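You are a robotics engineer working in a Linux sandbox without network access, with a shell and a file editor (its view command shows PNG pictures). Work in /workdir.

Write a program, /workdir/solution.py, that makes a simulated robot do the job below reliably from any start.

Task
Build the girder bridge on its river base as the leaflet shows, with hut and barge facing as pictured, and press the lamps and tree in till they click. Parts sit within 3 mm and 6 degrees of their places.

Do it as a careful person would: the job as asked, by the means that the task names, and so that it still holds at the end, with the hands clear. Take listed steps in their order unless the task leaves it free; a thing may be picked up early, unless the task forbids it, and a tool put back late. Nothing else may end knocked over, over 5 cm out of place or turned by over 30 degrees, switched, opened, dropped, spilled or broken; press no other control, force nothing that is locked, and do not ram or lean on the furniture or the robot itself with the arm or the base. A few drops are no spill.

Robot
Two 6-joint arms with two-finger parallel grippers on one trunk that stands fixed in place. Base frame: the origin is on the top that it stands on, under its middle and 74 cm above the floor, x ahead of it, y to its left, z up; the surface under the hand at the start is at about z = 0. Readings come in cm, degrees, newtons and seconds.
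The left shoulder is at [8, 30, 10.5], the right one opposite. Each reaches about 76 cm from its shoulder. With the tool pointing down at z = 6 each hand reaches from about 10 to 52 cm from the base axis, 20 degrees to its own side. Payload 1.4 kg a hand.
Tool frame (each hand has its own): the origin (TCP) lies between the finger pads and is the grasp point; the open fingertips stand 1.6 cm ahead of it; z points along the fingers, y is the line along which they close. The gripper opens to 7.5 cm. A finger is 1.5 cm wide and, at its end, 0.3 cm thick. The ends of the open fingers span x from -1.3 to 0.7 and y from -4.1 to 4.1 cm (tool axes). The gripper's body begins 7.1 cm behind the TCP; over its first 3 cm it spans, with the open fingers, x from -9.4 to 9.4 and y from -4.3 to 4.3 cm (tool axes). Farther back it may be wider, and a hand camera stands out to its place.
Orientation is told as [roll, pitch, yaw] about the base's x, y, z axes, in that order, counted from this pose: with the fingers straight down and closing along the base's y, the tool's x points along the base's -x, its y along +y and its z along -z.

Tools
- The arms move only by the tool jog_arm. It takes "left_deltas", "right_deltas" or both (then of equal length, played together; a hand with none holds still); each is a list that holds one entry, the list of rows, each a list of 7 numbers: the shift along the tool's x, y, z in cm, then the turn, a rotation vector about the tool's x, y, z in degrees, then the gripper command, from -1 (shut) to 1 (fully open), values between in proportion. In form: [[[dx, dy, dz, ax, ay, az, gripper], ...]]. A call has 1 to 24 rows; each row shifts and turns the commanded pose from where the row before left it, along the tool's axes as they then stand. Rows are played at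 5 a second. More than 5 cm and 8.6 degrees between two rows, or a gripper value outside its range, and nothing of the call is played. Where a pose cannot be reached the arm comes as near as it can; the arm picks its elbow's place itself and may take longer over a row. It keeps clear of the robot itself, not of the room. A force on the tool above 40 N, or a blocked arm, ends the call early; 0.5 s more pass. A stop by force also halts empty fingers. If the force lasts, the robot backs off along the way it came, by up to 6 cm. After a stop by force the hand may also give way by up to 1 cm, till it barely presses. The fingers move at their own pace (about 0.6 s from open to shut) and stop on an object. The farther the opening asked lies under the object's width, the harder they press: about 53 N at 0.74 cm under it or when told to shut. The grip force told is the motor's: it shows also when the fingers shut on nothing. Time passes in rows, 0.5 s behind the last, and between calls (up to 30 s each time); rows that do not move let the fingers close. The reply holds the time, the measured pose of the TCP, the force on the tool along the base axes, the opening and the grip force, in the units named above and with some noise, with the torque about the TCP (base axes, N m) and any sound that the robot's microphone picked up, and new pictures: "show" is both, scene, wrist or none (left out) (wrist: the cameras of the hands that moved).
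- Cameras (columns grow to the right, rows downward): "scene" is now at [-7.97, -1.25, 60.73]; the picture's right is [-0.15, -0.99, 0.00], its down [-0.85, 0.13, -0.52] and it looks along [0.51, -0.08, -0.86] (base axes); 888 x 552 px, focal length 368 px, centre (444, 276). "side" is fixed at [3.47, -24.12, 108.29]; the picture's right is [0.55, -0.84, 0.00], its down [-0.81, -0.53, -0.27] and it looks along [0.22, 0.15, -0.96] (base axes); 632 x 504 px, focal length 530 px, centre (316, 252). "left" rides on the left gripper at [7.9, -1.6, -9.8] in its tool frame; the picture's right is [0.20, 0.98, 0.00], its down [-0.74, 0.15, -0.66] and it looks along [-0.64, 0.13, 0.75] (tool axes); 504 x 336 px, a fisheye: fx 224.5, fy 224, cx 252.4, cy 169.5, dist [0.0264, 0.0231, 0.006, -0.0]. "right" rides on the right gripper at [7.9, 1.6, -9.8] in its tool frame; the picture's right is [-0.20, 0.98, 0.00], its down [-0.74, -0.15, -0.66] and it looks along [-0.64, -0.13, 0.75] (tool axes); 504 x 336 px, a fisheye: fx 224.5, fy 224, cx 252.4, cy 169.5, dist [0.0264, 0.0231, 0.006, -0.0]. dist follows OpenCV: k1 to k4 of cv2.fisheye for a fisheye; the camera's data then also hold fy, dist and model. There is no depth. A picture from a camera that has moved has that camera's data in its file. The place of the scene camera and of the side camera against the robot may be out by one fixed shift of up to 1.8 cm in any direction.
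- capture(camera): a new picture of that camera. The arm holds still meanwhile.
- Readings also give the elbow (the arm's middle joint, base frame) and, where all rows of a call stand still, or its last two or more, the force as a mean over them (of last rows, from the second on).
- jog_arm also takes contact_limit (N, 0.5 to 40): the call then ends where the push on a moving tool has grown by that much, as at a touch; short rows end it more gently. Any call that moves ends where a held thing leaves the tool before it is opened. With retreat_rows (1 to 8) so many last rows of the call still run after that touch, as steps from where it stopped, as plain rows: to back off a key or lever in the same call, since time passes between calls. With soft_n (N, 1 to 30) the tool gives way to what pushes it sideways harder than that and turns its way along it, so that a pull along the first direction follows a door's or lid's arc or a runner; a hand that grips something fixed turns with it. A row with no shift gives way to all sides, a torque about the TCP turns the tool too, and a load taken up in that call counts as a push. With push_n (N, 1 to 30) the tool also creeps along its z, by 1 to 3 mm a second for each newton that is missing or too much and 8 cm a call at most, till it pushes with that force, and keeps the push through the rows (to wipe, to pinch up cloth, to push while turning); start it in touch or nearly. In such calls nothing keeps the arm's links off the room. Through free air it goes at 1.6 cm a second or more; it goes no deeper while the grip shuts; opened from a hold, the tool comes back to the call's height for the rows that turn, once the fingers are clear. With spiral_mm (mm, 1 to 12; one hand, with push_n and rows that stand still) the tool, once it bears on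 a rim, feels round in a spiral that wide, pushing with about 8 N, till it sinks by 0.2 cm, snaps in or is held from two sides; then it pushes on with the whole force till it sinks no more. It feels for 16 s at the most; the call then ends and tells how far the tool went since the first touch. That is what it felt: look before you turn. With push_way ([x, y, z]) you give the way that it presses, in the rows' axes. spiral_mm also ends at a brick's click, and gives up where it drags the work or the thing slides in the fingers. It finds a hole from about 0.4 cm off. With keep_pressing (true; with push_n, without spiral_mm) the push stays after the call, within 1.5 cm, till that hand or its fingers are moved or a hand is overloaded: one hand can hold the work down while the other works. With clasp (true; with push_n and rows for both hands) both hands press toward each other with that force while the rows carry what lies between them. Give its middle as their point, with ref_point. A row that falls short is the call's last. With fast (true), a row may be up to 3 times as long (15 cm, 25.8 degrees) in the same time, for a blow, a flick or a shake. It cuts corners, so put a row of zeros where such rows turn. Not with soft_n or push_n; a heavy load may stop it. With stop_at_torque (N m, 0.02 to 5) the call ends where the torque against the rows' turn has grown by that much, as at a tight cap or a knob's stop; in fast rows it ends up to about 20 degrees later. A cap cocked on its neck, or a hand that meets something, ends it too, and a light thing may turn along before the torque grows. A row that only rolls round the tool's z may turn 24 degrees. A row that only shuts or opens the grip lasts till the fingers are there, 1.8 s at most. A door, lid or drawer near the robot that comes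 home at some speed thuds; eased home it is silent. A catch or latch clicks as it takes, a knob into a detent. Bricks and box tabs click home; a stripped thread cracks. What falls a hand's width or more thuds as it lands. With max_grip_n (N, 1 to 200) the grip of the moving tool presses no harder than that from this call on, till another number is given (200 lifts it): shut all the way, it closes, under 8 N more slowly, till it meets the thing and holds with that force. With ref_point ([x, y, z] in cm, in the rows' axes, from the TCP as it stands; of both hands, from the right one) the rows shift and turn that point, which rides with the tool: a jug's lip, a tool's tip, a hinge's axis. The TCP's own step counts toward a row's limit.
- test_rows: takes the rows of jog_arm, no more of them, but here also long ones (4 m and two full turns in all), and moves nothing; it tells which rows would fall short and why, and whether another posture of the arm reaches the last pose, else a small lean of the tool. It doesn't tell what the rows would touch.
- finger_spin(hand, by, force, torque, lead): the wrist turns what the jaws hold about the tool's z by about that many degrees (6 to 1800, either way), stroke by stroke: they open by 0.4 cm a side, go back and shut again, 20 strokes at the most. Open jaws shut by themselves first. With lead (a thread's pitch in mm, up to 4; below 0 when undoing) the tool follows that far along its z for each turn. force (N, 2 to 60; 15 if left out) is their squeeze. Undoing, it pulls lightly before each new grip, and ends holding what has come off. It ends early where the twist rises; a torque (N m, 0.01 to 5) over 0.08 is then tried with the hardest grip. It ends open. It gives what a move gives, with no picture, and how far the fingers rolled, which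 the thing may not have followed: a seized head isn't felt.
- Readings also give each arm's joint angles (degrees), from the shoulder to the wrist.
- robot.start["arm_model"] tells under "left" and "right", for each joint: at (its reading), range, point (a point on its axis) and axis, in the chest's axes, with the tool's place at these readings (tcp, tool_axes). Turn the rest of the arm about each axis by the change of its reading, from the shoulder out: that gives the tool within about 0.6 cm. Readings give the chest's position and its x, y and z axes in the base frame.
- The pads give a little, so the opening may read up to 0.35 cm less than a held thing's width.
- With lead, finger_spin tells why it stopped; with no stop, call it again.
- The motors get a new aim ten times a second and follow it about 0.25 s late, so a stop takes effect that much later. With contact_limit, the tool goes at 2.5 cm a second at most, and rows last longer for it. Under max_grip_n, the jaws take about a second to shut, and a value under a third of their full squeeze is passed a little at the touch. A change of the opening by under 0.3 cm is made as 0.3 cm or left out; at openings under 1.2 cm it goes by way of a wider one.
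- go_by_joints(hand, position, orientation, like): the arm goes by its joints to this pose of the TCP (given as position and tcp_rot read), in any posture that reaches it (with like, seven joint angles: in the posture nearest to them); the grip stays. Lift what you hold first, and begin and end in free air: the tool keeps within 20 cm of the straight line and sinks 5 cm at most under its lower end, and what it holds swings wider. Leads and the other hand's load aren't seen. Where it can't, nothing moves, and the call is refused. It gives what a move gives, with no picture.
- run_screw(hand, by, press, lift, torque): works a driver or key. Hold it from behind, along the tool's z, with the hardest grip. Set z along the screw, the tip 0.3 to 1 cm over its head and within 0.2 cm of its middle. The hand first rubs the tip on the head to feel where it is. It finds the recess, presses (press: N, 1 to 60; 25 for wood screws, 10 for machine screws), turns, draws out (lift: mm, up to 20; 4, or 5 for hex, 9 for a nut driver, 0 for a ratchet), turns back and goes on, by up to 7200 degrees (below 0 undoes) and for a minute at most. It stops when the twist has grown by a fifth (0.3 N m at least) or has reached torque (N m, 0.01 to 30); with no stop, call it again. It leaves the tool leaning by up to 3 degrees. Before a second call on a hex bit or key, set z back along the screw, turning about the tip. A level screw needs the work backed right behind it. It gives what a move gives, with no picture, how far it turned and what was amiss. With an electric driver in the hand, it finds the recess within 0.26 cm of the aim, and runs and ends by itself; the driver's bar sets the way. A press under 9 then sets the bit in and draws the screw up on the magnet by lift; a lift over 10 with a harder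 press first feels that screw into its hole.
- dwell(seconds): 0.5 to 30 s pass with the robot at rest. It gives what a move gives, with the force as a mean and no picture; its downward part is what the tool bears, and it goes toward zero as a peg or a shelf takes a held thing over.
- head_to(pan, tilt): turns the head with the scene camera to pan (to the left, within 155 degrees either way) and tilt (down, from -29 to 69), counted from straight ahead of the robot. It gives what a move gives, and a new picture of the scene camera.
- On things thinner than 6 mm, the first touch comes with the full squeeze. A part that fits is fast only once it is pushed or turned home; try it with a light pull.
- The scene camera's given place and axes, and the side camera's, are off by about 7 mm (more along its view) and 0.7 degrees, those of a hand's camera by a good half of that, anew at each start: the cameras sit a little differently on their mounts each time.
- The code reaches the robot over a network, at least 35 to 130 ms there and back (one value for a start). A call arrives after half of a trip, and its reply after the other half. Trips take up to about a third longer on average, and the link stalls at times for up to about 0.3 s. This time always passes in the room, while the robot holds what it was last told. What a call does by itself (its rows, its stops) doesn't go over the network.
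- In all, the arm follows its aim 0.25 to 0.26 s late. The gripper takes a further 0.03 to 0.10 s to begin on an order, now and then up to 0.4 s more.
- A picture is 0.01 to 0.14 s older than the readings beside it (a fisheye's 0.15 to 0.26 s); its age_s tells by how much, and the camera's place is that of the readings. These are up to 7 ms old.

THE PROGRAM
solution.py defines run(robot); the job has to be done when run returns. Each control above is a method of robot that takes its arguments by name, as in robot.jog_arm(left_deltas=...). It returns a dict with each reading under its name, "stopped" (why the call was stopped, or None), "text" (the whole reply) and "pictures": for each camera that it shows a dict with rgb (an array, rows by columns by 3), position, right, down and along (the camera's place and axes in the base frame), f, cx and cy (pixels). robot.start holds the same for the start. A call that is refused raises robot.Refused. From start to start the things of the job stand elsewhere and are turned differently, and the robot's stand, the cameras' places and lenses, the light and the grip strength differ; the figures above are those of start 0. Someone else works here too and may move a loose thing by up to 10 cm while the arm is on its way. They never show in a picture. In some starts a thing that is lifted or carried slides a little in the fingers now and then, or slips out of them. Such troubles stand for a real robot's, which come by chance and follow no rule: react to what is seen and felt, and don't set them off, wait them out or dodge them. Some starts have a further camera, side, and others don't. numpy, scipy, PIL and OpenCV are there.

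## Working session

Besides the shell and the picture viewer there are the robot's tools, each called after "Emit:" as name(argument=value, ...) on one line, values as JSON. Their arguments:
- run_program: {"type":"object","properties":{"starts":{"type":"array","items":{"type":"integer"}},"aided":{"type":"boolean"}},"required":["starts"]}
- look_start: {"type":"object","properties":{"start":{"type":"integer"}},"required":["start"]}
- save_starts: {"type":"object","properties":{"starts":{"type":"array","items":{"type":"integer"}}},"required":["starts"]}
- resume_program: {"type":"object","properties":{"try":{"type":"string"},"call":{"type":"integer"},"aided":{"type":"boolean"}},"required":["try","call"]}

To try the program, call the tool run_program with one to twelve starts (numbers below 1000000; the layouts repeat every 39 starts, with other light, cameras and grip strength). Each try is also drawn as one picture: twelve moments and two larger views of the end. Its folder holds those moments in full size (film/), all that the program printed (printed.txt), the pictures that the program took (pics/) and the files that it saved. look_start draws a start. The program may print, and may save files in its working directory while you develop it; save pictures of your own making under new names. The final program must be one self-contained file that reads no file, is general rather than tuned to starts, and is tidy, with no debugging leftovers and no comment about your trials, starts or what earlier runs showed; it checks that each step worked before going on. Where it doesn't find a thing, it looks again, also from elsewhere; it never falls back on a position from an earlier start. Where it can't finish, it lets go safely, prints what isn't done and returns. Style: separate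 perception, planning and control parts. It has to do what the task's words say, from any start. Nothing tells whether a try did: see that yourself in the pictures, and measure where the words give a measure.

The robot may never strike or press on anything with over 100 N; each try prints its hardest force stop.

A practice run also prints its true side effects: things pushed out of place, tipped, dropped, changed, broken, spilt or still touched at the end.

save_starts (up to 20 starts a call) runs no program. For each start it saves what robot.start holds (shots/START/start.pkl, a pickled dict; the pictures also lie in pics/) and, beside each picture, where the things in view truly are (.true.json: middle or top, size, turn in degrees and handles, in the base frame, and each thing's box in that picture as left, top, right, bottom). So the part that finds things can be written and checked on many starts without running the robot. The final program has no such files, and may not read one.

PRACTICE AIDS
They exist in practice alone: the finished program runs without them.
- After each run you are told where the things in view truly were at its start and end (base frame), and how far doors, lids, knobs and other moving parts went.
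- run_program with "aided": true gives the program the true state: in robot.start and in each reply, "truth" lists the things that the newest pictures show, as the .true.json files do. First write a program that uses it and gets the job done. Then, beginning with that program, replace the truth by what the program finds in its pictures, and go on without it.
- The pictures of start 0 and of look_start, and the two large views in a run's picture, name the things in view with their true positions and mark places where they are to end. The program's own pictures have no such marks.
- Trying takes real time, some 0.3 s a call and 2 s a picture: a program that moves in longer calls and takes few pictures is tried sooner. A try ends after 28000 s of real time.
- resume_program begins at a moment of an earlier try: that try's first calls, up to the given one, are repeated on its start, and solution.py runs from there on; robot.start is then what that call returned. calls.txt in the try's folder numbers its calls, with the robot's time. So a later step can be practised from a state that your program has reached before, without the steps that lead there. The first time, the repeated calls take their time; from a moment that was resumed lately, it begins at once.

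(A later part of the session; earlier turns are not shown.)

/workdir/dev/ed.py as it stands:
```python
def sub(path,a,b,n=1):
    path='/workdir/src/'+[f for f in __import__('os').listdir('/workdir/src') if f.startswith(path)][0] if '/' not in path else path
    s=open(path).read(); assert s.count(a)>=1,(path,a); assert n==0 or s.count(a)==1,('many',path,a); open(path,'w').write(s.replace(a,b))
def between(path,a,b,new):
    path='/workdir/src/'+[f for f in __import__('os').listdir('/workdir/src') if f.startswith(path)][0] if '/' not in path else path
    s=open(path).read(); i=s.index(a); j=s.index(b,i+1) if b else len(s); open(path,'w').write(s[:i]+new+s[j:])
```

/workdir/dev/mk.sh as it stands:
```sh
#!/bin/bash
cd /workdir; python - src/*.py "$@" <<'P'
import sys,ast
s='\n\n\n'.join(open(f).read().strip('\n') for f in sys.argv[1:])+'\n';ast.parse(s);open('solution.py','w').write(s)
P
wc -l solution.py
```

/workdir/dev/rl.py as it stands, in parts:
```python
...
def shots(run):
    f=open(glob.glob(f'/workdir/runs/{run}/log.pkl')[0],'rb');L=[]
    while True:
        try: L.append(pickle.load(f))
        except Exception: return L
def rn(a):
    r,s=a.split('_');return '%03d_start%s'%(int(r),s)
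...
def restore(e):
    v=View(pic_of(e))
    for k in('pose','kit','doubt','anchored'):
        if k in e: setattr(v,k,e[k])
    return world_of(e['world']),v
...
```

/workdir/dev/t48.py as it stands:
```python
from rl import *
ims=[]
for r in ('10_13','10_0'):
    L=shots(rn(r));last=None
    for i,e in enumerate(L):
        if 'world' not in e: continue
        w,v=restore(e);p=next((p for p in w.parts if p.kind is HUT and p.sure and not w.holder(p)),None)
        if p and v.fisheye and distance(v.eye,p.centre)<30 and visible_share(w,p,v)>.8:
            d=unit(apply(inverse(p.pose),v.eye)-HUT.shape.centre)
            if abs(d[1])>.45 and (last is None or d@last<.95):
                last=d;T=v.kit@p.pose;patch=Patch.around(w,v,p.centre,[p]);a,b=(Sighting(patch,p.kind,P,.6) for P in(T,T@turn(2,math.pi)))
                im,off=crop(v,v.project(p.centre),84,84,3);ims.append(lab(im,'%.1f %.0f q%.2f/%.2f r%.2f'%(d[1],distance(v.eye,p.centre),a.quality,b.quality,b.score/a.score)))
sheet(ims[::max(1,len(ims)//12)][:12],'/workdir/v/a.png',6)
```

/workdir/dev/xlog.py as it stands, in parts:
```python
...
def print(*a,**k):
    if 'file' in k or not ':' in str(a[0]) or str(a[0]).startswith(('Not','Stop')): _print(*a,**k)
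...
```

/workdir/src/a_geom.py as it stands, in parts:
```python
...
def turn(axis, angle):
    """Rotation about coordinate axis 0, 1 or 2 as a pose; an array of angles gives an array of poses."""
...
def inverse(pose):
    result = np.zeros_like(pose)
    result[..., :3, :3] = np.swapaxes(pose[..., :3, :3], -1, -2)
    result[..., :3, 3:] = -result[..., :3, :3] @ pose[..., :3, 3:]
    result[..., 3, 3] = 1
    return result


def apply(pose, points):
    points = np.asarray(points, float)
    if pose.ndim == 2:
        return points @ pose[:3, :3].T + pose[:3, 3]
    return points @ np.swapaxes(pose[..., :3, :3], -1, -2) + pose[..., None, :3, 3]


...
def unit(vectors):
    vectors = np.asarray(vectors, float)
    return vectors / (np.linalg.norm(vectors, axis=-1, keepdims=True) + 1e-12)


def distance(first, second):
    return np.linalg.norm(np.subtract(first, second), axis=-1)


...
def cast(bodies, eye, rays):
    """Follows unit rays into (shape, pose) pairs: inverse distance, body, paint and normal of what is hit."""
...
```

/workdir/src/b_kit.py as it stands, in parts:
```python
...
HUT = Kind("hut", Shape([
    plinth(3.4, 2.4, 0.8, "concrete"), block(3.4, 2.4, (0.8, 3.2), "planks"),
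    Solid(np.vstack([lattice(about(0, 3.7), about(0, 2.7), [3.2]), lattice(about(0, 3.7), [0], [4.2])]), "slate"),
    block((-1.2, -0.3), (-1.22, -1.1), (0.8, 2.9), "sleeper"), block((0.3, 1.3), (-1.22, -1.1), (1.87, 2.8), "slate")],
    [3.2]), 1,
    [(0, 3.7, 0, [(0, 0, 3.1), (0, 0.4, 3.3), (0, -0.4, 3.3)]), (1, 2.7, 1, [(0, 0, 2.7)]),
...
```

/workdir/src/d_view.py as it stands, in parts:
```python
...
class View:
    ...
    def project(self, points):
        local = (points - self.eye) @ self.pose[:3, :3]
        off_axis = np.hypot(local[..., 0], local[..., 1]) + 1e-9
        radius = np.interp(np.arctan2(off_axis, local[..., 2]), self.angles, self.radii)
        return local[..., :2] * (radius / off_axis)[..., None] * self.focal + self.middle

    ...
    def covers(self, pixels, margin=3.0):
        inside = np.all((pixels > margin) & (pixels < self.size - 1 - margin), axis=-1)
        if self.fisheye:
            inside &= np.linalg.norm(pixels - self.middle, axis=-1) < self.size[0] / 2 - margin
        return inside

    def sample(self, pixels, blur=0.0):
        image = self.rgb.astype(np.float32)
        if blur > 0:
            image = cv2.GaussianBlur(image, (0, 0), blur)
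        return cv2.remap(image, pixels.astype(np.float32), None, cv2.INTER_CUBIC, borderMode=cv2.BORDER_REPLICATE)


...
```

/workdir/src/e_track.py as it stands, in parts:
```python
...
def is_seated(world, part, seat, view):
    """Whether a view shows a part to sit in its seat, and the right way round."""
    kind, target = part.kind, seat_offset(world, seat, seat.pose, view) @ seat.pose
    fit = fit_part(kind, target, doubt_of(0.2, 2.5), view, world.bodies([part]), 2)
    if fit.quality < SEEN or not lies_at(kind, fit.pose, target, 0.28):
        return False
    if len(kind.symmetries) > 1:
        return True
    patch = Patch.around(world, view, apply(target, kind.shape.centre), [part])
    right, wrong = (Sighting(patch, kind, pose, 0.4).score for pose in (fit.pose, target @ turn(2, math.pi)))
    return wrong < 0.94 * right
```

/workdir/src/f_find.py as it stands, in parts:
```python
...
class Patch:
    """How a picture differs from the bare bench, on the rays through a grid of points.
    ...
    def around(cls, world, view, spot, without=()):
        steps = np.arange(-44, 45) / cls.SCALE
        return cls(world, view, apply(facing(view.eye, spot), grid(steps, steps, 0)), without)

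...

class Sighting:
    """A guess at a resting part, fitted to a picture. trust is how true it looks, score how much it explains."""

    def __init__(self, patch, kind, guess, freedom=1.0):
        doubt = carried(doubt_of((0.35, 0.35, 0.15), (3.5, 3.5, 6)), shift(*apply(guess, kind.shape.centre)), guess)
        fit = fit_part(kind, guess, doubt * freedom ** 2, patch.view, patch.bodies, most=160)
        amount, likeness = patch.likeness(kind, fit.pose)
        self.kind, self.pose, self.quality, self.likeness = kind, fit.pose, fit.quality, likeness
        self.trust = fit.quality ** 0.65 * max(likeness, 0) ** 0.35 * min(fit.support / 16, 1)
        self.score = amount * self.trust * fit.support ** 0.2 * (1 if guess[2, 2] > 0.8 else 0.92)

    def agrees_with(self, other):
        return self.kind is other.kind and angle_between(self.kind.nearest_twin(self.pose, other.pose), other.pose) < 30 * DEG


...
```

```bash
cd /workdir/dev && sed -i "s/extra=\[l for l in self.reply\['text'\].split('\\\\n') if not/extra=[l for l in self.reply['text'].split('\\\\n') if l and not/" xlog.py && cat > t49.py <<'E'
from rl import *
ims=[]
for r,I in (('0_21',(176,177,178)),('0_6',(173,174,175))):
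    L=shots(rn(r))
    for i in I:
        w,v=restore(L[i]);p=next(p for p in w.parts if p.kind is HUT)
        d=unit(apply(inverse(p.pose),v.eye)-HUT.shape.centre)
        T=v.kit@p.pose;patch=Patch.around(w,v,p.centre,[p]);a,b=(Sighting(patch,p.kind,P,.4) for P in(T,T@turn(2,math.pi)))
        print(d,distance(v.eye,p.centre).round(),np.round([a.quality,b.quality,a.likeness,b.likeness,b.score/a.score],2))
E
python t49.py
```

```text
[ 0.096 -0.849  0.52 ] 16.0 [0.79 0.69 0.74 0.79 0.95]
[-0.423 -0.523  0.74 ] 19.0 [0.78 0.75 0.91 0.91 0.94]
[ 0.414 -0.497  0.762] 21.0 [0.78 0.75 0.81 0.82 0.94]
[-0.403 -0.513  0.758] 17.0 [0.8  0.76 0.89 0.9  0.94]
[ 0.396 -0.36   0.845] 20.0 [0.78 0.76 0.76 0.77 0.93]
[-0.504  0.443  0.741] 21.0 [0.82 0.6  0.84 0.81 0.81]
```

```bash
cd /workdir/dev && cat > e9.py <<'E'
from ed import *
sub('f_','class Sighting:','''def door_agreement(patch, pose):
    """1, or less if the hut's long wall that faces the camera shows a door where this pose has none, or the reverse."""
    eye = apply(inverse(pose), patch.view.eye)
    wall = pose if eye[1] < 0 else pose @ turn(2, math.pi)
    points = apply(wall, [(x, -1.25, z) for x, z in ((-0.75, 1.4), (-0.75, 1.9), (0.2, 1.35), (0.9, 1.3))])
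    rays, pixels = points - patch.view.eye, patch.view.project(points)
    clear = cast(patch.bodies + [(HUT.shape, pose)], patch.view.eye, unit(rays))[0] * np.linalg.norm(rays, axis=1) < 1
    if abs(unit(eye)[1]) < 0.35 or np.linalg.norm(eye) > 36 or not np.all(clear & patch.view.covers(pixels)):
        return 1.0
    door, planks = patch.view.sample(pixels[None]).reshape(2, -1).mean(axis=1)
    return np.interp(door / (planks + 1), (0.5, 0.85), (1, 0.7) if eye[1] < 0 else (0.7, 1))


class Sighting:''')
sub('f_','''(1 if guess[2, 2] > 0.8 else 0.92)
''','''(1 if guess[2, 2] > 0.8 else 0.92)
        if kind is HUT:
            self.score *= door_agreement(patch, fit.pose)
''')
sub('e_','wrong < 0.94 * right','wrong < (0.85 if kind is HUT else 1) * right')
E
python e9.py; python t49.py; sed -i "s/ims.append(lab(im,'%.1f %.0f q/print(d[1].round(1),round(b.score\/a.score,2));ims.append(lab(im,'%.1f %.0f q/; s/abs(d\[1\])>.45/abs(d[1])>.3/; s/('10_13','10_0')/('10_13','10_0','10_5','10_21')/" t48.py; python t48.py | tr '\n' ';'; ./mk.sh dev/xlog.py
```

```text
[ 0.096 -0.849  0.52 ] 16.0 [0.79 0.69 0.74 0.79 0.66]
[-0.423 -0.523  0.74 ] 19.0 [0.78 0.75 0.91 0.91 0.66]
[ 0.414 -0.497  0.762] 21.0 [0.78 0.75 0.81 0.82 0.66]
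[-0.403 -0.513  0.758] 17.0 [0.8  0.76 0.89 0.9  0.66]
[ 0.396 -0.36   0.845] 20.0 [0.78 0.76 0.76 0.77 0.93]
[-0.504  0.443  0.741] 21.0 [0.82 0.6  0.84 0.81 0.57]
-0.8 0.45;-0.5 0.59;-0.3 0.87;-0.4 0.94;-0.4 0.52;-0.8 0.51;-0.7 0.56;0.4 0.64;0.5 0.58;0.9 0.39;0.6 0.56;2554 solution.py
```

Emit:
run_program(starts=[52,60,44,45,41,53,56,49])

```text
start 52: the program ran to its end; ended at 1149 s after 662 calls; force stops 1, the hardest at 40 N; side effects: none; picture: runs/011_start52/film.png
truly, at the start (base frame, cm): stone abutment middle [27.1, 14.2, 5.3], turned -81.0 degrees; pier footing middle [53.4, -26.1, 1.9], turned -47.0 degrees; brick pier middle [9.6, -9.4, 2.9], turned 49.0 degrees; stone abutment middle [55.3, -12.7, 4.8], turned 76.0 degrees; pier footing middle [31.0, -28.6, 1.9], turned 0.0 degrees; brick pier middle [34.9, -15.2, 3.8], turned -165.0 degrees; track deck middle [12.6, 43.3, 0.7], turned -70.0 degrees; straight girder middle [25.7, 50.2, 2.5], turned -90.0 degrees; straight girder middle [37.1, 50.2, 2.5], turned -90.0 degrees; track deck middle [25.8, 3.1, 1.6], turned 118.0 degrees; bowed girder middle [29.5, 50.2, 3.1], turned -90.0 degrees; bowed girder middle [40.9, 50.2, 3.1], turned -90.0 degrees; track deck middle [20.7, -8.8, 1.5], turned -169.0 degrees; straight girder middle [33.3, 50.2, 2.5], turned -90.0 degrees; straight girder middle [44.7, 50.2, 2.5], turned -90.0 degrees; lineside hut middle [29.9, 36.7, 3.0], turned -17.0 degrees
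truly, at the end (base frame, cm): stone abutment middle [44.8, 32.3, 6.3], turned -90.0 degrees; pier footing middle [44.9, 9.5, 3.2], turned 90.0 degrees; brick pier middle [44.9, 20.5, 6.6], turned -90.0 degrees; stone abutment middle [44.9, -2.3, 6.3], turned 90.0 degrees; pier footing middle [44.9, 20.5, 3.2], turned -90.0 degrees; brick pier middle [44.9, 9.5, 6.6], turned -90.0 degrees; track deck middle [44.9, 4.0, 9.3], turned -90.0 degrees; straight girder middle [47.2, 26.0, 10.4], turned -90.0 degrees; straight girder middle [47.2, 4.0, 10.4], turned -90.0 degrees; track deck middle [44.8, 14.9, 9.3], turned -90.0 degrees; bowed girder middle [47.2, 14.9, 11.0], turned -90.0 degrees; bowed girder middle [42.5, 14.9, 11.0], turned -90.0 degrees; track deck middle [44.8, 26.0, 9.3], turned -90.0 degrees; straight girder middle [42.5, 4.0, 10.4], turned -90.0 degrees; straight girder middle [42.5, 26.0, 10.4], turned 90.0 degrees; lineside hut middle [37.5, 31.5, 4.0], turned -90.0 degrees
The bridge is built.

start 60: the program ran to its end; ended at 1411 s after 689 calls; force stops 0; side effects: none; picture: runs/011_start60/film.png
truly, at the start (base frame, cm): stone abutment middle [60.5, -39.9, 4.4], turned 138.0 degrees; pier footing middle [28.7, -42.1, 2.2], turned 9.0 degrees; brick pier middle [18.2, -49.6, 2.9], turned 174.0 degrees; stone abutment middle [28.0, -60.4, 2.6], turned 88.0 degrees; pier footing middle [41.4, -54.5, 1.8], turned -171.0 degrees; brick pier middle [24.3, -50.7, 3.8], turned 22.0 degrees; track deck middle [18.3, 6.1, 1.3], turned 39.0 degrees; straight girder middle [25.7, 25.2, 2.5], turned -90.0 degrees; straight girder middle [37.1, 25.2, 2.5], turned -90.0 degrees; track deck middle [26.4, -7.6,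 1.6], turned 25.0 degrees; bowed girder middle [29.5, 25.2, 3.1], turned -90.0 degrees; bowed girder middle [40.9, 25.2, 3.1], turned -90.0 degrees; track deck middle [24.6, -29.5, 1.6], turned -45.0 degrees; straight girder middle [33.3, 25.2, 2.5], turned -90.0 degrees; straight girder middle [44.7, 25.2, 2.5], turned -90.0 degrees; lineside hut middle [44.1, 38.2, 2.1], turned -60.0 degrees
truly, at the end (base frame, cm): stone abutment middle [44.9, 7.0, 6.3], turned -90.0 degrees; pier footing middle [44.9, -4.8, 3.2], turned 91.0 degrees; brick pier middle [18.2, -49.6, 2.9], turned 174.0 degrees; stone abutment middle [45.1, -27.6, 6.3], turned 90.0 degrees; pier footing middle [41.4, -54.6, 1.8], turned -173.0 degrees; brick pier middle [44.9, -4.8, 6.6], turned 91.0 degrees; track deck middle [44.9, 0.6, 9.3], turned 90.0 degrees; straight girder middle [42.6, 0.6, 10.4], turned 90.0 degrees; straight girder middle [47.2, 0.6, 10.4], turned -90.0 degrees; track deck middle [26.5, -7.7, 1.6], turned 25.0 degrees; bowed girder middle [29.5, 25.1, 3.1], turned -90.0 degrees; bowed girder middle [40.9, 25.1, 3.1], turned -90.0 degrees; track deck middle [24.7, -29.6, 1.6], turned -45.0 degrees; straight girder middle [33.3, 25.1, 2.5], turned -90.0 degrees; straight girder middle [44.7, 25.1, 2.5], turned -90.0 degrees; lineside hut middle [37.6, 6.1, 4.0], turned -90.0 degrees
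Not done: right footing, right pier, middle deck, right deck, rear right straight girder, front right straight girder, rear middle bowed girder, front middle bowed girder

start 44: the program crashed; ended at 2268 s after 1159 calls; force stops 0; side effects: none; picture: runs/011_start44/film.png
truly, at the start (base frame, cm): stone abutment middle [51.4, -1.5, 5.3], turned -81.0 degrees; pier footing middle [36.5, -0.1, 2.2], turned 64.0 degrees; brick pier middle [17.4, -19.4, 1.2], turned -10.0 degrees; stone abutment middle [33.5, -11.5, 5.3], turned -122.0 degrees; pier footing middle [44.6, -20.4, 1.3], turned 47.0 degrees; brick pier middle [48.0, -10.5, 3.8], turned -111.0 degrees; track deck middle [7.1, 51.2, 0.7], turned 99.0 degrees; straight girder middle [25.7, 60.2, 2.5], turned -90.0 degrees; straight girder middle [37.1, 60.2, 2.5], turned -90.0 degrees; track deck middle [24.9, 40.6, 1.6], turned 33.0 degrees; bowed girder middle [29.5, 60.2, 3.1], turned -90.0 degrees; bowed girder middle [40.9, 60.2, 3.1], turned -90.0 degrees; track deck middle [21.7, -5.0, 1.6], turned 168.0 degrees; straight girder middle [33.3, 60.2, 2.5], turned -90.0 degrees; straight girder middle [44.7, 60.2, 2.5], turned -90.0 degrees; lineside hut middle [27.9, 28.3, 3.0], turned 103.0 degrees
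truly, at the end (base frame, cm): stone abutment middle [44.7, 7.5, 6.3], turned 90.0 degrees; pier footing middle [44.7, 30.3, 3.2], turned 90.0 degrees; brick pier middle [45.6, 19.3, 6.4], turned -90.0 degrees; stone abutment middle [44.7, 42.2, 6.3], turned -90.0 degrees; pier footing middle [44.7, 19.4, 3.2], turned 90.0 degrees; brick pier middle [45.6, 30.3, 6.4], turned -90.0 degrees; track deck middle [50.9, 24.8, 3.2], turned 90.0 degrees; straight girder middle [50.5, 35.9, 2.4], turned 90.0 degrees; straight girder middle [50.2, 13.8, 2.4], turned -90.0 degrees; track deck middle [51.1, 13.8, 4.9], turned 90.0 degrees; bowed girder middle [50.8, 24.8, 4.2], turned 97.0 degrees; bowed girder middle [37.7, 25.6, 3.1], turned 81.0 degrees; track deck middle [52.1, 35.9, 4.2], turned -90.0 degrees; straight girder middle [52.8, 35.8, 2.2], turned 90.0 degrees; straight girder middle [53.5, 13.7, 5.5], turned -90.0 degrees; lineside hut middle [27.9, 28.3, 3.0], turned 103.0 degrees
Traceback (most recent call last):
  File "solution.py", line 2552, in _
    try: old(robot)
         ~~~^^^^^^^
  File "solution.py", line 2464, in run
    builder.build()
    ~~~~~~~~~~~~~^^
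  File "solution.py", line 2356, in build
    self.fill_seats()
    ~~~~~~~~~~~~~~~^^
  File "solution.py", line 2361, in fill_seats
    while (seat := self.next_seat()) and self.rig.reply["time_s"] < self.TIME_LIMIT:
                   ~~~~~~~~~~~~~~^^
  File "solution.py", line 2481, in <lambda>
    new=lambda *a,**k:f(old,*a,**k)
                      ~^^^^^^^^^^^^
  File "solution.py", line 2533, in _
    if STATE.get('sb',0)>24 or self.rig.reply['time_s']>2100: raise RuntimeError('cap')
                                                              ^^^^^^^^^^^^^^^^^^^^^^^^^
RuntimeError: cap

During handling of the above exception, another exception occurred:

Traceback (most recent call last):
  File "solution.py", line 2481, in <lambda>
    new=lambda *a,**k:f(old,*a,**k)
                      ~^^^^^^^^^^^^
  File "solution.py", line 2553, in _
    except Exception: t=[l for l in traceback.format_exc().split('\n') if l.strip(' ~^')];log(*t,sep='\n');print('EXC',*t[-3:],sep='\n')
                                                                                          ~~~^^^^^^^^^^^^^
TypeError: log() got an unexpected keyword argument 'sep'

start 45: the program ran to its end; ended at 1344 s after 734 calls; force stops 0; side effects: none; picture: runs/011_start45/film.png
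truly, at the start (base frame, cm): stone abutment middle [56.4, -42.4, 4.4], turned 9.0 degrees; pier footing middle [28.3, -12.8, 2.2], turned 93.0 degrees; brick pier middle [51.3, -34.2, 3.8], turned -40.0 degrees; stone abutment middle [31.4, -45.6, 4.7], turned 128.0 degrees; pier footing middle [21.3, -31.6, 2.2], turned -85.0 degrees; brick pier middle [43.8, -32.1, 3.8], turned 124.0 degrees; track deck middle [24.0, 12.8, 1.6], turned 110.0 degrees; straight girder middle [25.7, 35.2, 2.5], turned -90.0 degrees; straight girder middle [37.1, 35.2, 2.5], turned -90.0 degrees; track deck middle [26.7, 0.0, 1.6], turned -90.0 degrees; bowed girder middle [29.5, 35.2, 3.1], turned -90.0 degrees; bowed girder middle [40.9, 35.2, 3.1], turned -90.0 degrees; track deck middle [23.7, -19.9, 1.6], turned 173.0 degrees; straight girder middle [33.3, 35.2, 2.5], turned -90.0 degrees; straight girder middle [44.7, 35.2, 2.5], turned -90.0 degrees; lineside hut middle [17.4, 27.0, 1.3], turned -67.0 degrees
truly, at the end (base frame, cm): stone abutment middle [45.0, -17.3, 6.3], turned 90.0 degrees; pier footing middle [45.0, 5.5, 3.2], turned 90.0 degrees; brick pier middle [44.9, -5.5, 6.6], turned -90.0 degrees; stone abutment middle [44.9, 17.3, 6.3], turned -90.0 degrees; pier footing middle [45.0, -5.5, 3.2], turned 90.0 degrees; brick pier middle [45.0, 5.5, 6.6], turned 90.0 degrees; track deck middle [45.0, 11.0, 9.3], turned -89.0 degrees; straight girder middle [42.6, 11.0, 10.4], turned 90.0 degrees; straight girder middle [47.3, 11.0, 10.4], turned -89.0 degrees; track deck middle [44.9, -11.0, 9.3], turned 90.0 degrees; bowed girder middle [42.7, -0.1, 11.0], turned -91.0 degrees; bowed girder middle [47.3, -0.1, 11.0], turned 90.0 degrees; track deck middle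 [45.0, 0.0, 9.3], turned -91.0 degrees; straight girder middle [47.3, -11.1, 10.4], turned -90.0 degrees; straight girder middle [42.6, -11.1, 10.4], turned 90.0 degrees; lineside hut middle [37.6, 16.5, 4.0], turned -90.0 degrees
The bridge is built.

start 41: the program crashed; ended at 2192 s after 1126 calls; force stops 0; side effects: none; picture: runs/011_start41/film.png
truly, at the start (base frame, cm): stone abutment middle [41.5, 9.1, 5.3], turned 20.0 degrees; pier footing middle [22.4, -11.5, 1.3], turned 57.0 degrees; brick pier middle [15.1, 10.1, 2.9], turned 176.0 degrees; stone abutment middle [42.2, -10.5, 4.8], turned -168.0 degrees; pier footing middle [25.0, 8.0, 2.2], turned -13.0 degrees; brick pier middle [19.0, -2.2, 3.4], turned 79.0 degrees; track deck middle [5.3, 55.9, 0.7], turned 115.0 degrees; straight girder middle [25.7, 70.2, 2.5], turned -90.0 degrees; straight girder middle [37.1, 70.2, 2.5], turned -90.0 degrees; track deck middle [18.4, 50.2, 1.3], turned 165.0 degrees; bowed girder middle [29.5, 70.2, 3.1], turned -90.0 degrees; bowed girder middle [40.9, 70.2, 3.1], turned -90.0 degrees; track deck middle [23.9, 19.3, 1.6], turned 26.0 degrees; straight girder middle [33.3, 70.2, 2.5], turned -90.0 degrees; straight girder middle [44.7, 70.2, 2.5], turned -90.0 degrees; lineside hut middle [15.2, 41.0, 2.1], turned 140.0 degrees
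truly, at the end (base frame, cm): stone abutment middle [38.5, 17.8, 5.5], turned 94.0 degrees; pier footing middle [44.6, 29.6, 3.2], turned 90.0 degrees; brick pier middle [44.6, 40.6, 6.6], turned -91.0 degrees; stone abutment middle [44.7, 52.4, 6.3], turned -90.0 degrees; pier footing middle [44.6, 40.6, 3.2], turned 90.0 degrees; brick pier middle [49.7, 30.7, 5.3], turned 90.0 degrees; track deck middle [47.0, 24.3, 5.6], turned 47.0 degrees; straight girder middle [47.0, 46.1, 10.4], turned 89.0 degrees; straight girder middle [48.6, 23.0, 3.1], turned 49.0 degrees; track deck middle [44.6, 46.1, 9.3], turned 90.0 degrees; bowed girder middle [29.4, 70.2, 3.1], turned -90.0 degrees; bowed girder middle [40.8, 70.2, 3.1], turned -90.0 degrees; track deck middle [52.6, 34.2, 3.3], turned -90.0 degrees; straight girder middle [42.3, 46.1, 10.4], turned -90.0 degrees; straight girder middle [40.7, 26.9, 3.1], turned -50.0 degrees; lineside hut middle [15.2, 41.0, 2.1], turned 140.0 degrees
Traceback (most recent call last):
  File "solution.py", line 2552, in _
    try: old(robot)
         ~~~^^^^^^^
  File "solution.py", line 2464, in run
    builder.build()
    ~~~~~~~~~~~~~^^
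  File "solution.py", line 2356, in build
    self.fill_seats()
    ~~~~~~~~~~~~~~~^^
  File "solution.py", line 2361, in fill_seats
    while (seat := self.next_seat()) and self.rig.reply["time_s"] < self.TIME_LIMIT:
                   ~~~~~~~~~~~~~~^^
  File "solution.py", line 2481, in <lambda>
    new=lambda *a,**k:f(old,*a,**k)
                      ~^^^^^^^^^^^^
  File "solution.py", line 2533, in _
    if STATE.get('sb',0)>24 or self.rig.reply['time_s']>2100: raise RuntimeError('cap')
                                                              ^^^^^^^^^^^^^^^^^^^^^^^^^
RuntimeError: cap

During handling of the above exception, another exception occurred:

Traceback (most recent call last):
  File "solution.py", line 2481, in <lambda>
    new=lambda *a,**k:f(old,*a,**k)
                      ~^^^^^^^^^^^^
  File "solution.py", line 2553, in _
    except Exception: t=[l for l in traceback.format_exc().split('\n') if l.strip(' ~^')];log(*t,sep='\n');print('EXC',*t[-3:],sep='\n')
                                                                                          ~~~^^^^^^^^^^^^^
TypeError: log() got an unexpected keyword argument 'sep'

start 53: the program ran to its end; ended at 1783 s after 874 calls; force stops 0; side effects: none; picture: runs/011_start53/film.png
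truly, at the start (base frame, cm): stone abutment middle [26.5, -43.5, 5.3], turned 72.0 degrees; pier footing middle [18.2, -50.6, 1.3], turned 23.0 degrees; brick pier middle [35.2, -61.4, 2.9], turned 133.0 degrees; stone abutment middle [39.2, -52.0, 5.3], turned 112.0 degrees; pier footing middle [53.3, -56.6, 1.9], turned 53.0 degrees; brick pier middle [14.2, -34.7, 2.9], turned -62.0 degrees; track deck middle [13.4, -3.1, 0.7], turned -24.0 degrees; straight girder middle [25.7, 20.2, 2.5], turned -90.0 degrees; straight girder middle [37.1, 20.2, 2.5], turned -90.0 degrees; track deck middle [27.3, -13.1, 1.6], turned -117.0 degrees; bowed girder middle [29.5, 20.2, 3.1], turned -90.0 degrees; bowed girder middle [40.9, 20.2, 3.1], turned -90.0 degrees; track deck middle [23.0, -32.3, 1.6], turned 99.0 degrees; straight girder middle [33.3, 20.2, 2.5], turned -90.0 degrees; straight girder middle [44.7, 20.2, 2.5], turned -90.0 degrees; lineside hut middle [28.6, 4.8, 3.0], turned 147.0 degrees
truly, at the end (base frame, cm): stone abutment middle [44.8, -32.1, 6.3], turned 90.0 degrees; pier footing middle [44.9, -9.3, 3.2], turned 90.0 degrees; brick pier middle [44.9, -9.2, 6.6], turned 90.0 degrees; stone abutment middle [44.8, 2.5, 6.3], turned -90.0 degrees; pier footing middle [44.9, -20.3, 3.2], turned 90.0 degrees; brick pier middle [44.9, -20.2, 6.6], turned -90.0 degrees; track deck middle [44.9, -14.7, 9.3], turned -90.0 degrees; straight girder middle [47.2, -3.8, 10.4], turned -90.0 degrees; straight girder middle [42.5, -3.7, 10.4], turned -90.0 degrees; track deck middle [44.9, -25.7, 9.3], turned 90.0 degrees; bowed girder middle [47.2, -14.7, 11.0], turned -90.0 degrees; bowed girder middle [42.5, -14.6, 11.0], turned -89.0 degrees; track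 deck middle [44.9, -3.8, 9.3], turned 90.0 degrees; straight girder middle [33.3, 20.3, 2.5], turned -90.0 degrees; straight girder middle [42.6, -25.7, 10.4], turned -90.0 degrees; lineside hut middle [37.5, 1.7, 4.0], turned -90.0 degrees
Not done: rear right straight girder

start 56: the program ran to its end; ended at 1092 s after 590 calls; force stops 0; side effects: none; picture: runs/011_start56/film.png
truly, at the start (base frame, cm): stone abutment middle [31.7, -9.8, 5.3], turned -73.0 degrees; pier footing middle [24.8, -5.1, 2.2], turned 171.0 degrees; brick pier middle [41.1, 2.4, 3.8], turned 39.0 degrees; stone abutment middle [12.0, -11.2, 4.7], turned 122.0 degrees; pier footing middle [53.4, 3.6, 1.3], turned 47.0 degrees; brick pier middle [40.4, -8.3, 3.8], turned 31.0 degrees; track deck middle [5.5, 48.4, 0.7], turned 69.0 degrees; straight girder middle [20.7, 65.2, 2.5], turned -90.0 degrees; straight girder middle [32.1, 65.2, 2.5], turned -90.0 degrees; track deck middle [21.7, 30.0, 1.6], turned -90.0 degrees; bowed girder middle [24.5, 65.2, 3.1], turned -90.0 degrees; bowed girder middle [35.9, 65.2, 3.1], turned -90.0 degrees; track deck middle [18.3, 12.8, 1.6], turned 42.0 degrees; straight girder middle [28.3, 65.2, 2.5], turned -90.0 degrees; straight girder middle [39.7, 65.2, 2.5], turned -90.0 degrees; lineside hut middle [44.7, 55.6, 3.0], turned -90.0 degrees
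truly, at the end (base frame, cm): stone abutment middle [39.9, 12.8, 6.3], turned 90.0 degrees; pier footing middle [39.9, 35.6, 3.2], turned -89.0 degrees; brick pier middle [39.9, 35.5, 6.6], turned 91.0 degrees; stone abutment middle [39.9, 47.4, 6.3], turned -90.0 degrees; pier footing middle [39.9, 24.5, 3.2], turned 90.0 degrees; brick pier middle [40.0, 24.5, 6.6], turned 90.0 degrees; track deck middle [40.0, 30.0, 9.3], turned 90.0 degrees; straight girder middle [42.3, 41.0, 10.4], turned 89.0 degrees; straight girder middle [42.3, 19.1, 10.4], turned -90.0 degrees; track deck middle [39.9, 41.0, 9.3], turned 90.0 degrees; bowed girder middle [42.3, 30.1, 11.0], turned -89.0 degrees; bowed girder middle [37.6, 30.0, 11.0], turned -89.0 degrees; track deck middle [40.0, 19.1, 9.3], turned -90.0 degrees; straight girder middle [37.6, 41.0, 10.4], turned -90.0 degrees; straight girder middle [37.7, 19.0, 10.4], turned 90.0 degrees; lineside hut middle [32.6, 46.6, 4.0], turned -90.0 degrees
The bridge is built.

start 49: the program crashed; ended at 2127 s after 1131 calls; force stops 0; side effects: none; picture: runs/011_start49/film.png
truly, at the start (base frame, cm): stone abutment middle [57.8, -22.3, 2.2], turned -11.0 degrees; pier footing middle [27.7, -13.9, 2.2], turned -23.0 degrees; brick pier middle [56.8, -29.4, 2.9], turned -147.0 degrees; stone abutment middle [35.2, -44.4, 2.5], turned 100.0 degrees; pier footing middle [19.4, -41.4, 1.3], turned 177.0 degrees; brick pier middle [40.2, -39.5, 3.3], turned -164.0 degrees; track deck middle [23.3, 21.1, 1.6], turned -141.0 degrees; straight girder middle [25.7, 40.2, 2.5], turned -90.0 degrees; straight girder middle [37.1, 40.2, 2.5], turned -90.0 degrees; track deck middle [26.9, -3.7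, 1.6], turned -178.0 degrees; bowed girder middle [29.5, 40.2, 3.1], turned -90.0 degrees; bowed girder middle [40.9, 40.2, 3.1], turned -90.0 degrees; track deck middle [20.9, -23.7, 1.5], turned -23.0 degrees; straight girder middle [33.3, 40.2, 2.5], turned -90.0 degrees; straight girder middle [44.7, 40.2, 2.5], turned -90.0 degrees; lineside hut middle [55.1, 32.8, 2.1], turned -141.0 degrees
truly, at the end (base frame, cm): stone abutment middle [44.9, 22.2, 6.3], turned -90.0 degrees; pier footing middle [44.9, -0.5, 3.2], turned 90.0 degrees; brick pier middle [45.0, -0.6, 6.6], turned -90.0 degrees; stone abutment middle [45.0, -12.3, 6.3], turned 90.0 degrees; pier footing middle [44.9, 10.5, 3.2], turned -90.0 degrees; brick pier middle [44.9, 10.4, 6.6], turned -90.0 degrees; track deck middle [44.9, 4.9, 9.3], turned 90.0 degrees; straight girder middle [47.3, 15.9, 10.4], turned -89.0 degrees; straight girder middle [42.5, 15.9, 10.4], turned -90.0 degrees; track deck middle [44.9, 15.9, 9.3], turned -90.0 degrees; bowed girder middle [42.6, 4.8, 11.0], turned -90.0 degrees; bowed girder middle [47.3, 4.9, 11.0], turned 91.0 degrees; track deck middle [45.0, -6.0, 9.3], turned -90.0 degrees; straight girder middle [47.3, -6.0, 10.4], turned 90.0 degrees; straight girder middle [42.6, -6.0, 10.4], turned 90.0 degrees; lineside hut middle [37.6, 21.4, 4.0], turned -90.0 degrees
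Traceback (most recent call last):
  File "solution.py", line 2552, in _
    try: old(robot)
         ~~~^^^^^^^
  File "solution.py", line 2464, in run
    builder.build()
    ~~~~~~~~~~~~~^^
  File "solution.py", line 2356, in build
    self.fill_seats()
    ~~~~~~~~~~~~~~~^^
  File "solution.py", line 2361, in fill_seats
    while (seat := self.next_seat()) and self.rig.reply["time_s"] < self.TIME_LIMIT:
                   ~~~~~~~~~~~~~~^^
  File "solution.py", line 2481, in <lambda>
    new=lambda *a,**k:f(old,*a,**k)
                      ~^^^^^^^^^^^^
  File "solution.py", line 2533, in _
    if STATE.get('sb',0)>24 or self.rig.reply['time_s']>2100: raise RuntimeError('cap')
                                                              ^^^^^^^^^^^^^^^^^^^^^^^^^
RuntimeError: cap

During handling of the above exception, another exception occurred:

Traceback (most recent call last):
  File "solution.py", line 2481, in <lambda>
    new=lambda *a,**k:f(old,*a,**k)
                      ~^^^^^^^^^^^^
  File "solution.py", line 2553, in _
    except Exception: t=[l for l in traceback.format_exc().split('\n') if l.strip(' ~^')];log(*t,sep='\n');print('EXC',*t[-3:],sep='\n')
                                                                                          ~~~^^^^^^^^^^^^^
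TypeError: log() got an unexpected keyword argument 'sep'
```

```bash
cd /workdir; ls; ls runs | tail -20; wc -l src/*.py; cat dev/xlog.py; cat dev/mk.sh; cat dev/ev.py
```

```text
dev
pics
runs
shots
solution.py
src
start0
surv.py
v
008_start0
008_start13
009_start10
009_start15
009_start17
009_start23
009_start5
009_start6
010_start0
010_start13
010_start21
010_start5
011_start41
011_start44
011_start45
011_start49
011_start52
011_start53
011_start56
011_start60
   254 src/a_geom.py
   267 src/b_kit.py
   158 src/c_arm.py
    79 src/c_world.py
   217 src/d_view.py
   152 src/e_track.py
   250 src/f_find.py
   541 src/g_plan.py
   141 src/h_rig.py
   124 src/i_survey.py
   148 src/j_hand.py
   126 src/k_build.py
  2457 total
# ---- development logging
import pickle,time,traceback
np.set_printoptions(precision=2,suppress=True,linewidth=200,legacy='1.25')
LOG=open('log.txt','w');SHOTS=[];PK=open('log.pkl','wb');STATE=dict(n=0,quiet=0,e=None)
def log(*a): print(*a,file=LOG,flush=True)
def tw(M): return untwist(M)/[.1,.1,.1,DEG,DEG,DEG]
def wrap(owner,name):
    def deco(f):
        g=globals();old=g[name] if owner is None else getattr(owner,name)
        new=lambda *a,**k:f(old,*a,**k)
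        if owner is None: g[name]=new
        else: setattr(owner,name,new)
    return deco
def flush():
    if STATE['e']: pickle.dump(STATE['e'],PK);PK.flush();STATE['e']=None
def begin(w,pic,arm):
    flush();p=dict(pic);p['rgb']=cv2.imencode('.png',np.asarray(pic['rgb'],np.uint8))[1].tobytes();STATE['e']=e=dict(pic=p,fits=[],hand=arm and arm.hand)
    log('    picture',STATE['n'],e['hand'],'cpu %.0f'%time.process_time());STATE['n']+=1;return e
def snap(w):
    return dict(stand=w.stand,head=w.head,wary=w.wary,parts=[(p.kind.name,p.pose,p.sure,p.slack,p.seat and p.seat.name) for p in w.parts],
      arms=[dict(told_mount=a.told_mount,joints=a.joints,gap=a.gap,hold=a.hold,errors=a.errors,covariance=a.covariance,load=w.parts.index(a.load) if a.load in w.parts else None) for a in w.arms])
def finish(e,w,v):
    if v: e.update(pose=v.pose,kit=v.kit,doubt=v.doubt,anchored=v.anchored)
    e['world']=snap(w);return v
@wrap(None,'wrist_view')
def _(old,w,arm,pic,*a,**k): e=begin(w,pic,arm);return finish(e,w,old(w,arm,pic,*a,**k))
@wrap(None,'scene_view')
def _(old,w,pic): e=begin(w,pic,None);return finish(e,w,old(w,pic))
@wrap(Fit,'__init__')
def _(old,self,shape,guess,*a,**k):
    old(self,shape,guess,*a,**k)
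    if STATE['quiet']: return
    n=next((x.name for x in KINDS if x.shape is shape),'land' if shape is LANDMARKS else 'group')
    log('      fit',n,'q%.2f n%d'%(self.quality,self.support),tw(inverse(guess)@self.pose));STATE['e']['fits'].append((n,self.pose,self.quality))
def quietly(f,*a,**k):
    STATE['quiet']+=1
    try: return f(*a,**k)
    finally: STATE['quiet']-=1
def pd(p): return '%s %s t%.0f'%(p.kind.name,p.centre.round(1),math.acos(np.clip(p.pose[2,2],-1,1))/DEG)
@wrap(None,'discover')
def _(old,w,*a):
    n=len(w.parts);quietly(old,w,*a)
    for p in w.parts[n:]: log('  FOUND',pd(p),'q%.2f'%p.clarity)
@wrap(None,'appraise')
def _(old,w,p,v):
    k=p.kind.name;r=quietly(old,w,p,v);log('  APPRAISE',len(p.views),k[:3],'->',pd(p),'trust %.2f lead %.2f'%r);return r
@wrap(None,'audit')
def _(old,w,v):
    b={p:p.clarity for p in w.loose()};quietly(old,w,v)
    for p in b:
        if not p.sure: log('  AUDIT',pd(p),'%.2f -> %.2f'%(b[p],p.clarity))
@wrap(Rig,'play')
def _(old,self,arm,joints=(),still=0,**o):
    try: r=old(self,arm,joints,still,**o);return r
    finally:
        extra=[l for l in self.reply['text'].split('\n') if l and not l.startswith(('time_s','left_','right_','chest','head','stops so far')) and 'joints allow' not in l]
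        log('   %.1f'%self.reply['time_s'],arm.hand[0],len(joints),*[k for k in o],'miss',(arm.tool-arm.links(joints[-1])[5])[:3,3]*10 if len(joints) else '','F',self.force(arm).round(),'gap',arm.gap,*(['NOTE']+extra if extra else []))
@wrap(Setback,'__init__')
def _(old,self,*a): old(self,*a);log('  SETBACK',*a);STATE['sb']=STATE.get('sb',0)+1
@wrap(Builder,'next_seat')
def _(old,self):
    if STATE.get('sb',0)>24 or self.rig.reply['time_s']>2100: raise RuntimeError('cap')
    return old(self)
def dump(w):
    flush();pickle.dump(snap(w),open('end.pkl','wb'));log('cpu',time.process_time())
@wrap(None,'misfit')
def _(old,k,P,T): r=old(k,P,T);log('  misfit',np.array(r)*10,(P-T)[:3,3]*10,tw(inverse(T)@k.nearest_twin(P,T))[3:]);return r
@wrap(None,'is_seated')
def _(old,w,p,s,v): r=old(w,p,s,v);log('  SEATED' if r else '  UNSEATED',s.name);return r
@wrap(Builder,'execute')
def _(old,self,T,seat=None):
    if not T: return old(self,T,seat)
    log('PLAN',seat and seat.name,pd(T.part),'%.1f'%T.cost,*['%s%s(t%.0f w%.1f)'%(s.arm.hand[0],'*'*s.in_air,math.degrees(math.acos(-s.tool[2,2]*.999999)),s.width) if s else 'held' for s in T.chain],'t=%.0f'%self.rig.reply['time_s']);return old(self,T,seat)
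@wrap(Builder,'__init__')
def _(old,self,r): old(self,r);STATE['b']=self
_print=print
def print(*a,**k):
    if 'file' in k or not ':' in str(a[0]) or str(a[0]).startswith(('Not','Stop')): _print(*a,**k)
@wrap(None,'run')
def _(old,robot):
    try: old(robot)
    except Exception: t=[l for l in traceback.format_exc().split('\n') if l.strip(' ~^')];log(*t,sep='\n');print('EXC',*t[-3:],sep='\n')
    dump(STATE['b'].world)
#!/bin/bash
cd /workdir; python - src/*.py "$@" <<'P'
import sys,ast
s='\n\n\n'.join(open(f).read().strip('\n') for f in sys.argv[1:])+'\n';ast.parse(s);open('solution.py','w').write(s)
P
wc -l solution.py
"""events of a run, compressed"""
import sys,re
for a in sys.argv[1:]:
    r,s=a.split('_');print('==',a);pic=0;plan='';ev={};seat='survey'
    for n,l in enumerate(open('/workdir/runs/%03d_start%s/log.txt'%(int(r),s)),1):
        l=' '.join(l.split()).replace('straight girder','sg').replace('bowed girder','bg')
        if l.startswith('picture'): pic=l.split()[1]
        if l.startswith('PLAN'): seat=' '.join(l[5:].split(' [')[0].split()[:-1])
        if l.startswith(('SETBACK','UNSEATED','AUDIT','RETRY','cpu','MOVED')) or 'NOTE' in l:
            l=l.split('NOTE')[-1].replace('SETBACK','').strip()[:70]
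            if l.startswith('cpu'): l=l[:7]+f' pics {pic}'
            ev.setdefault(seat,{}).setdefault(re.sub(r'[-\d.]+|left|right','',l),[l]).append(f'{n}p{pic}')
    for seat,d in ev.items(): print(' ',seat+':','; '.join(f"{v[0]} [{' '.join(v[1:3])}{' x%d'%(len(v)-1) if len(v)>3 else ''}]" for v in d.values()))
```

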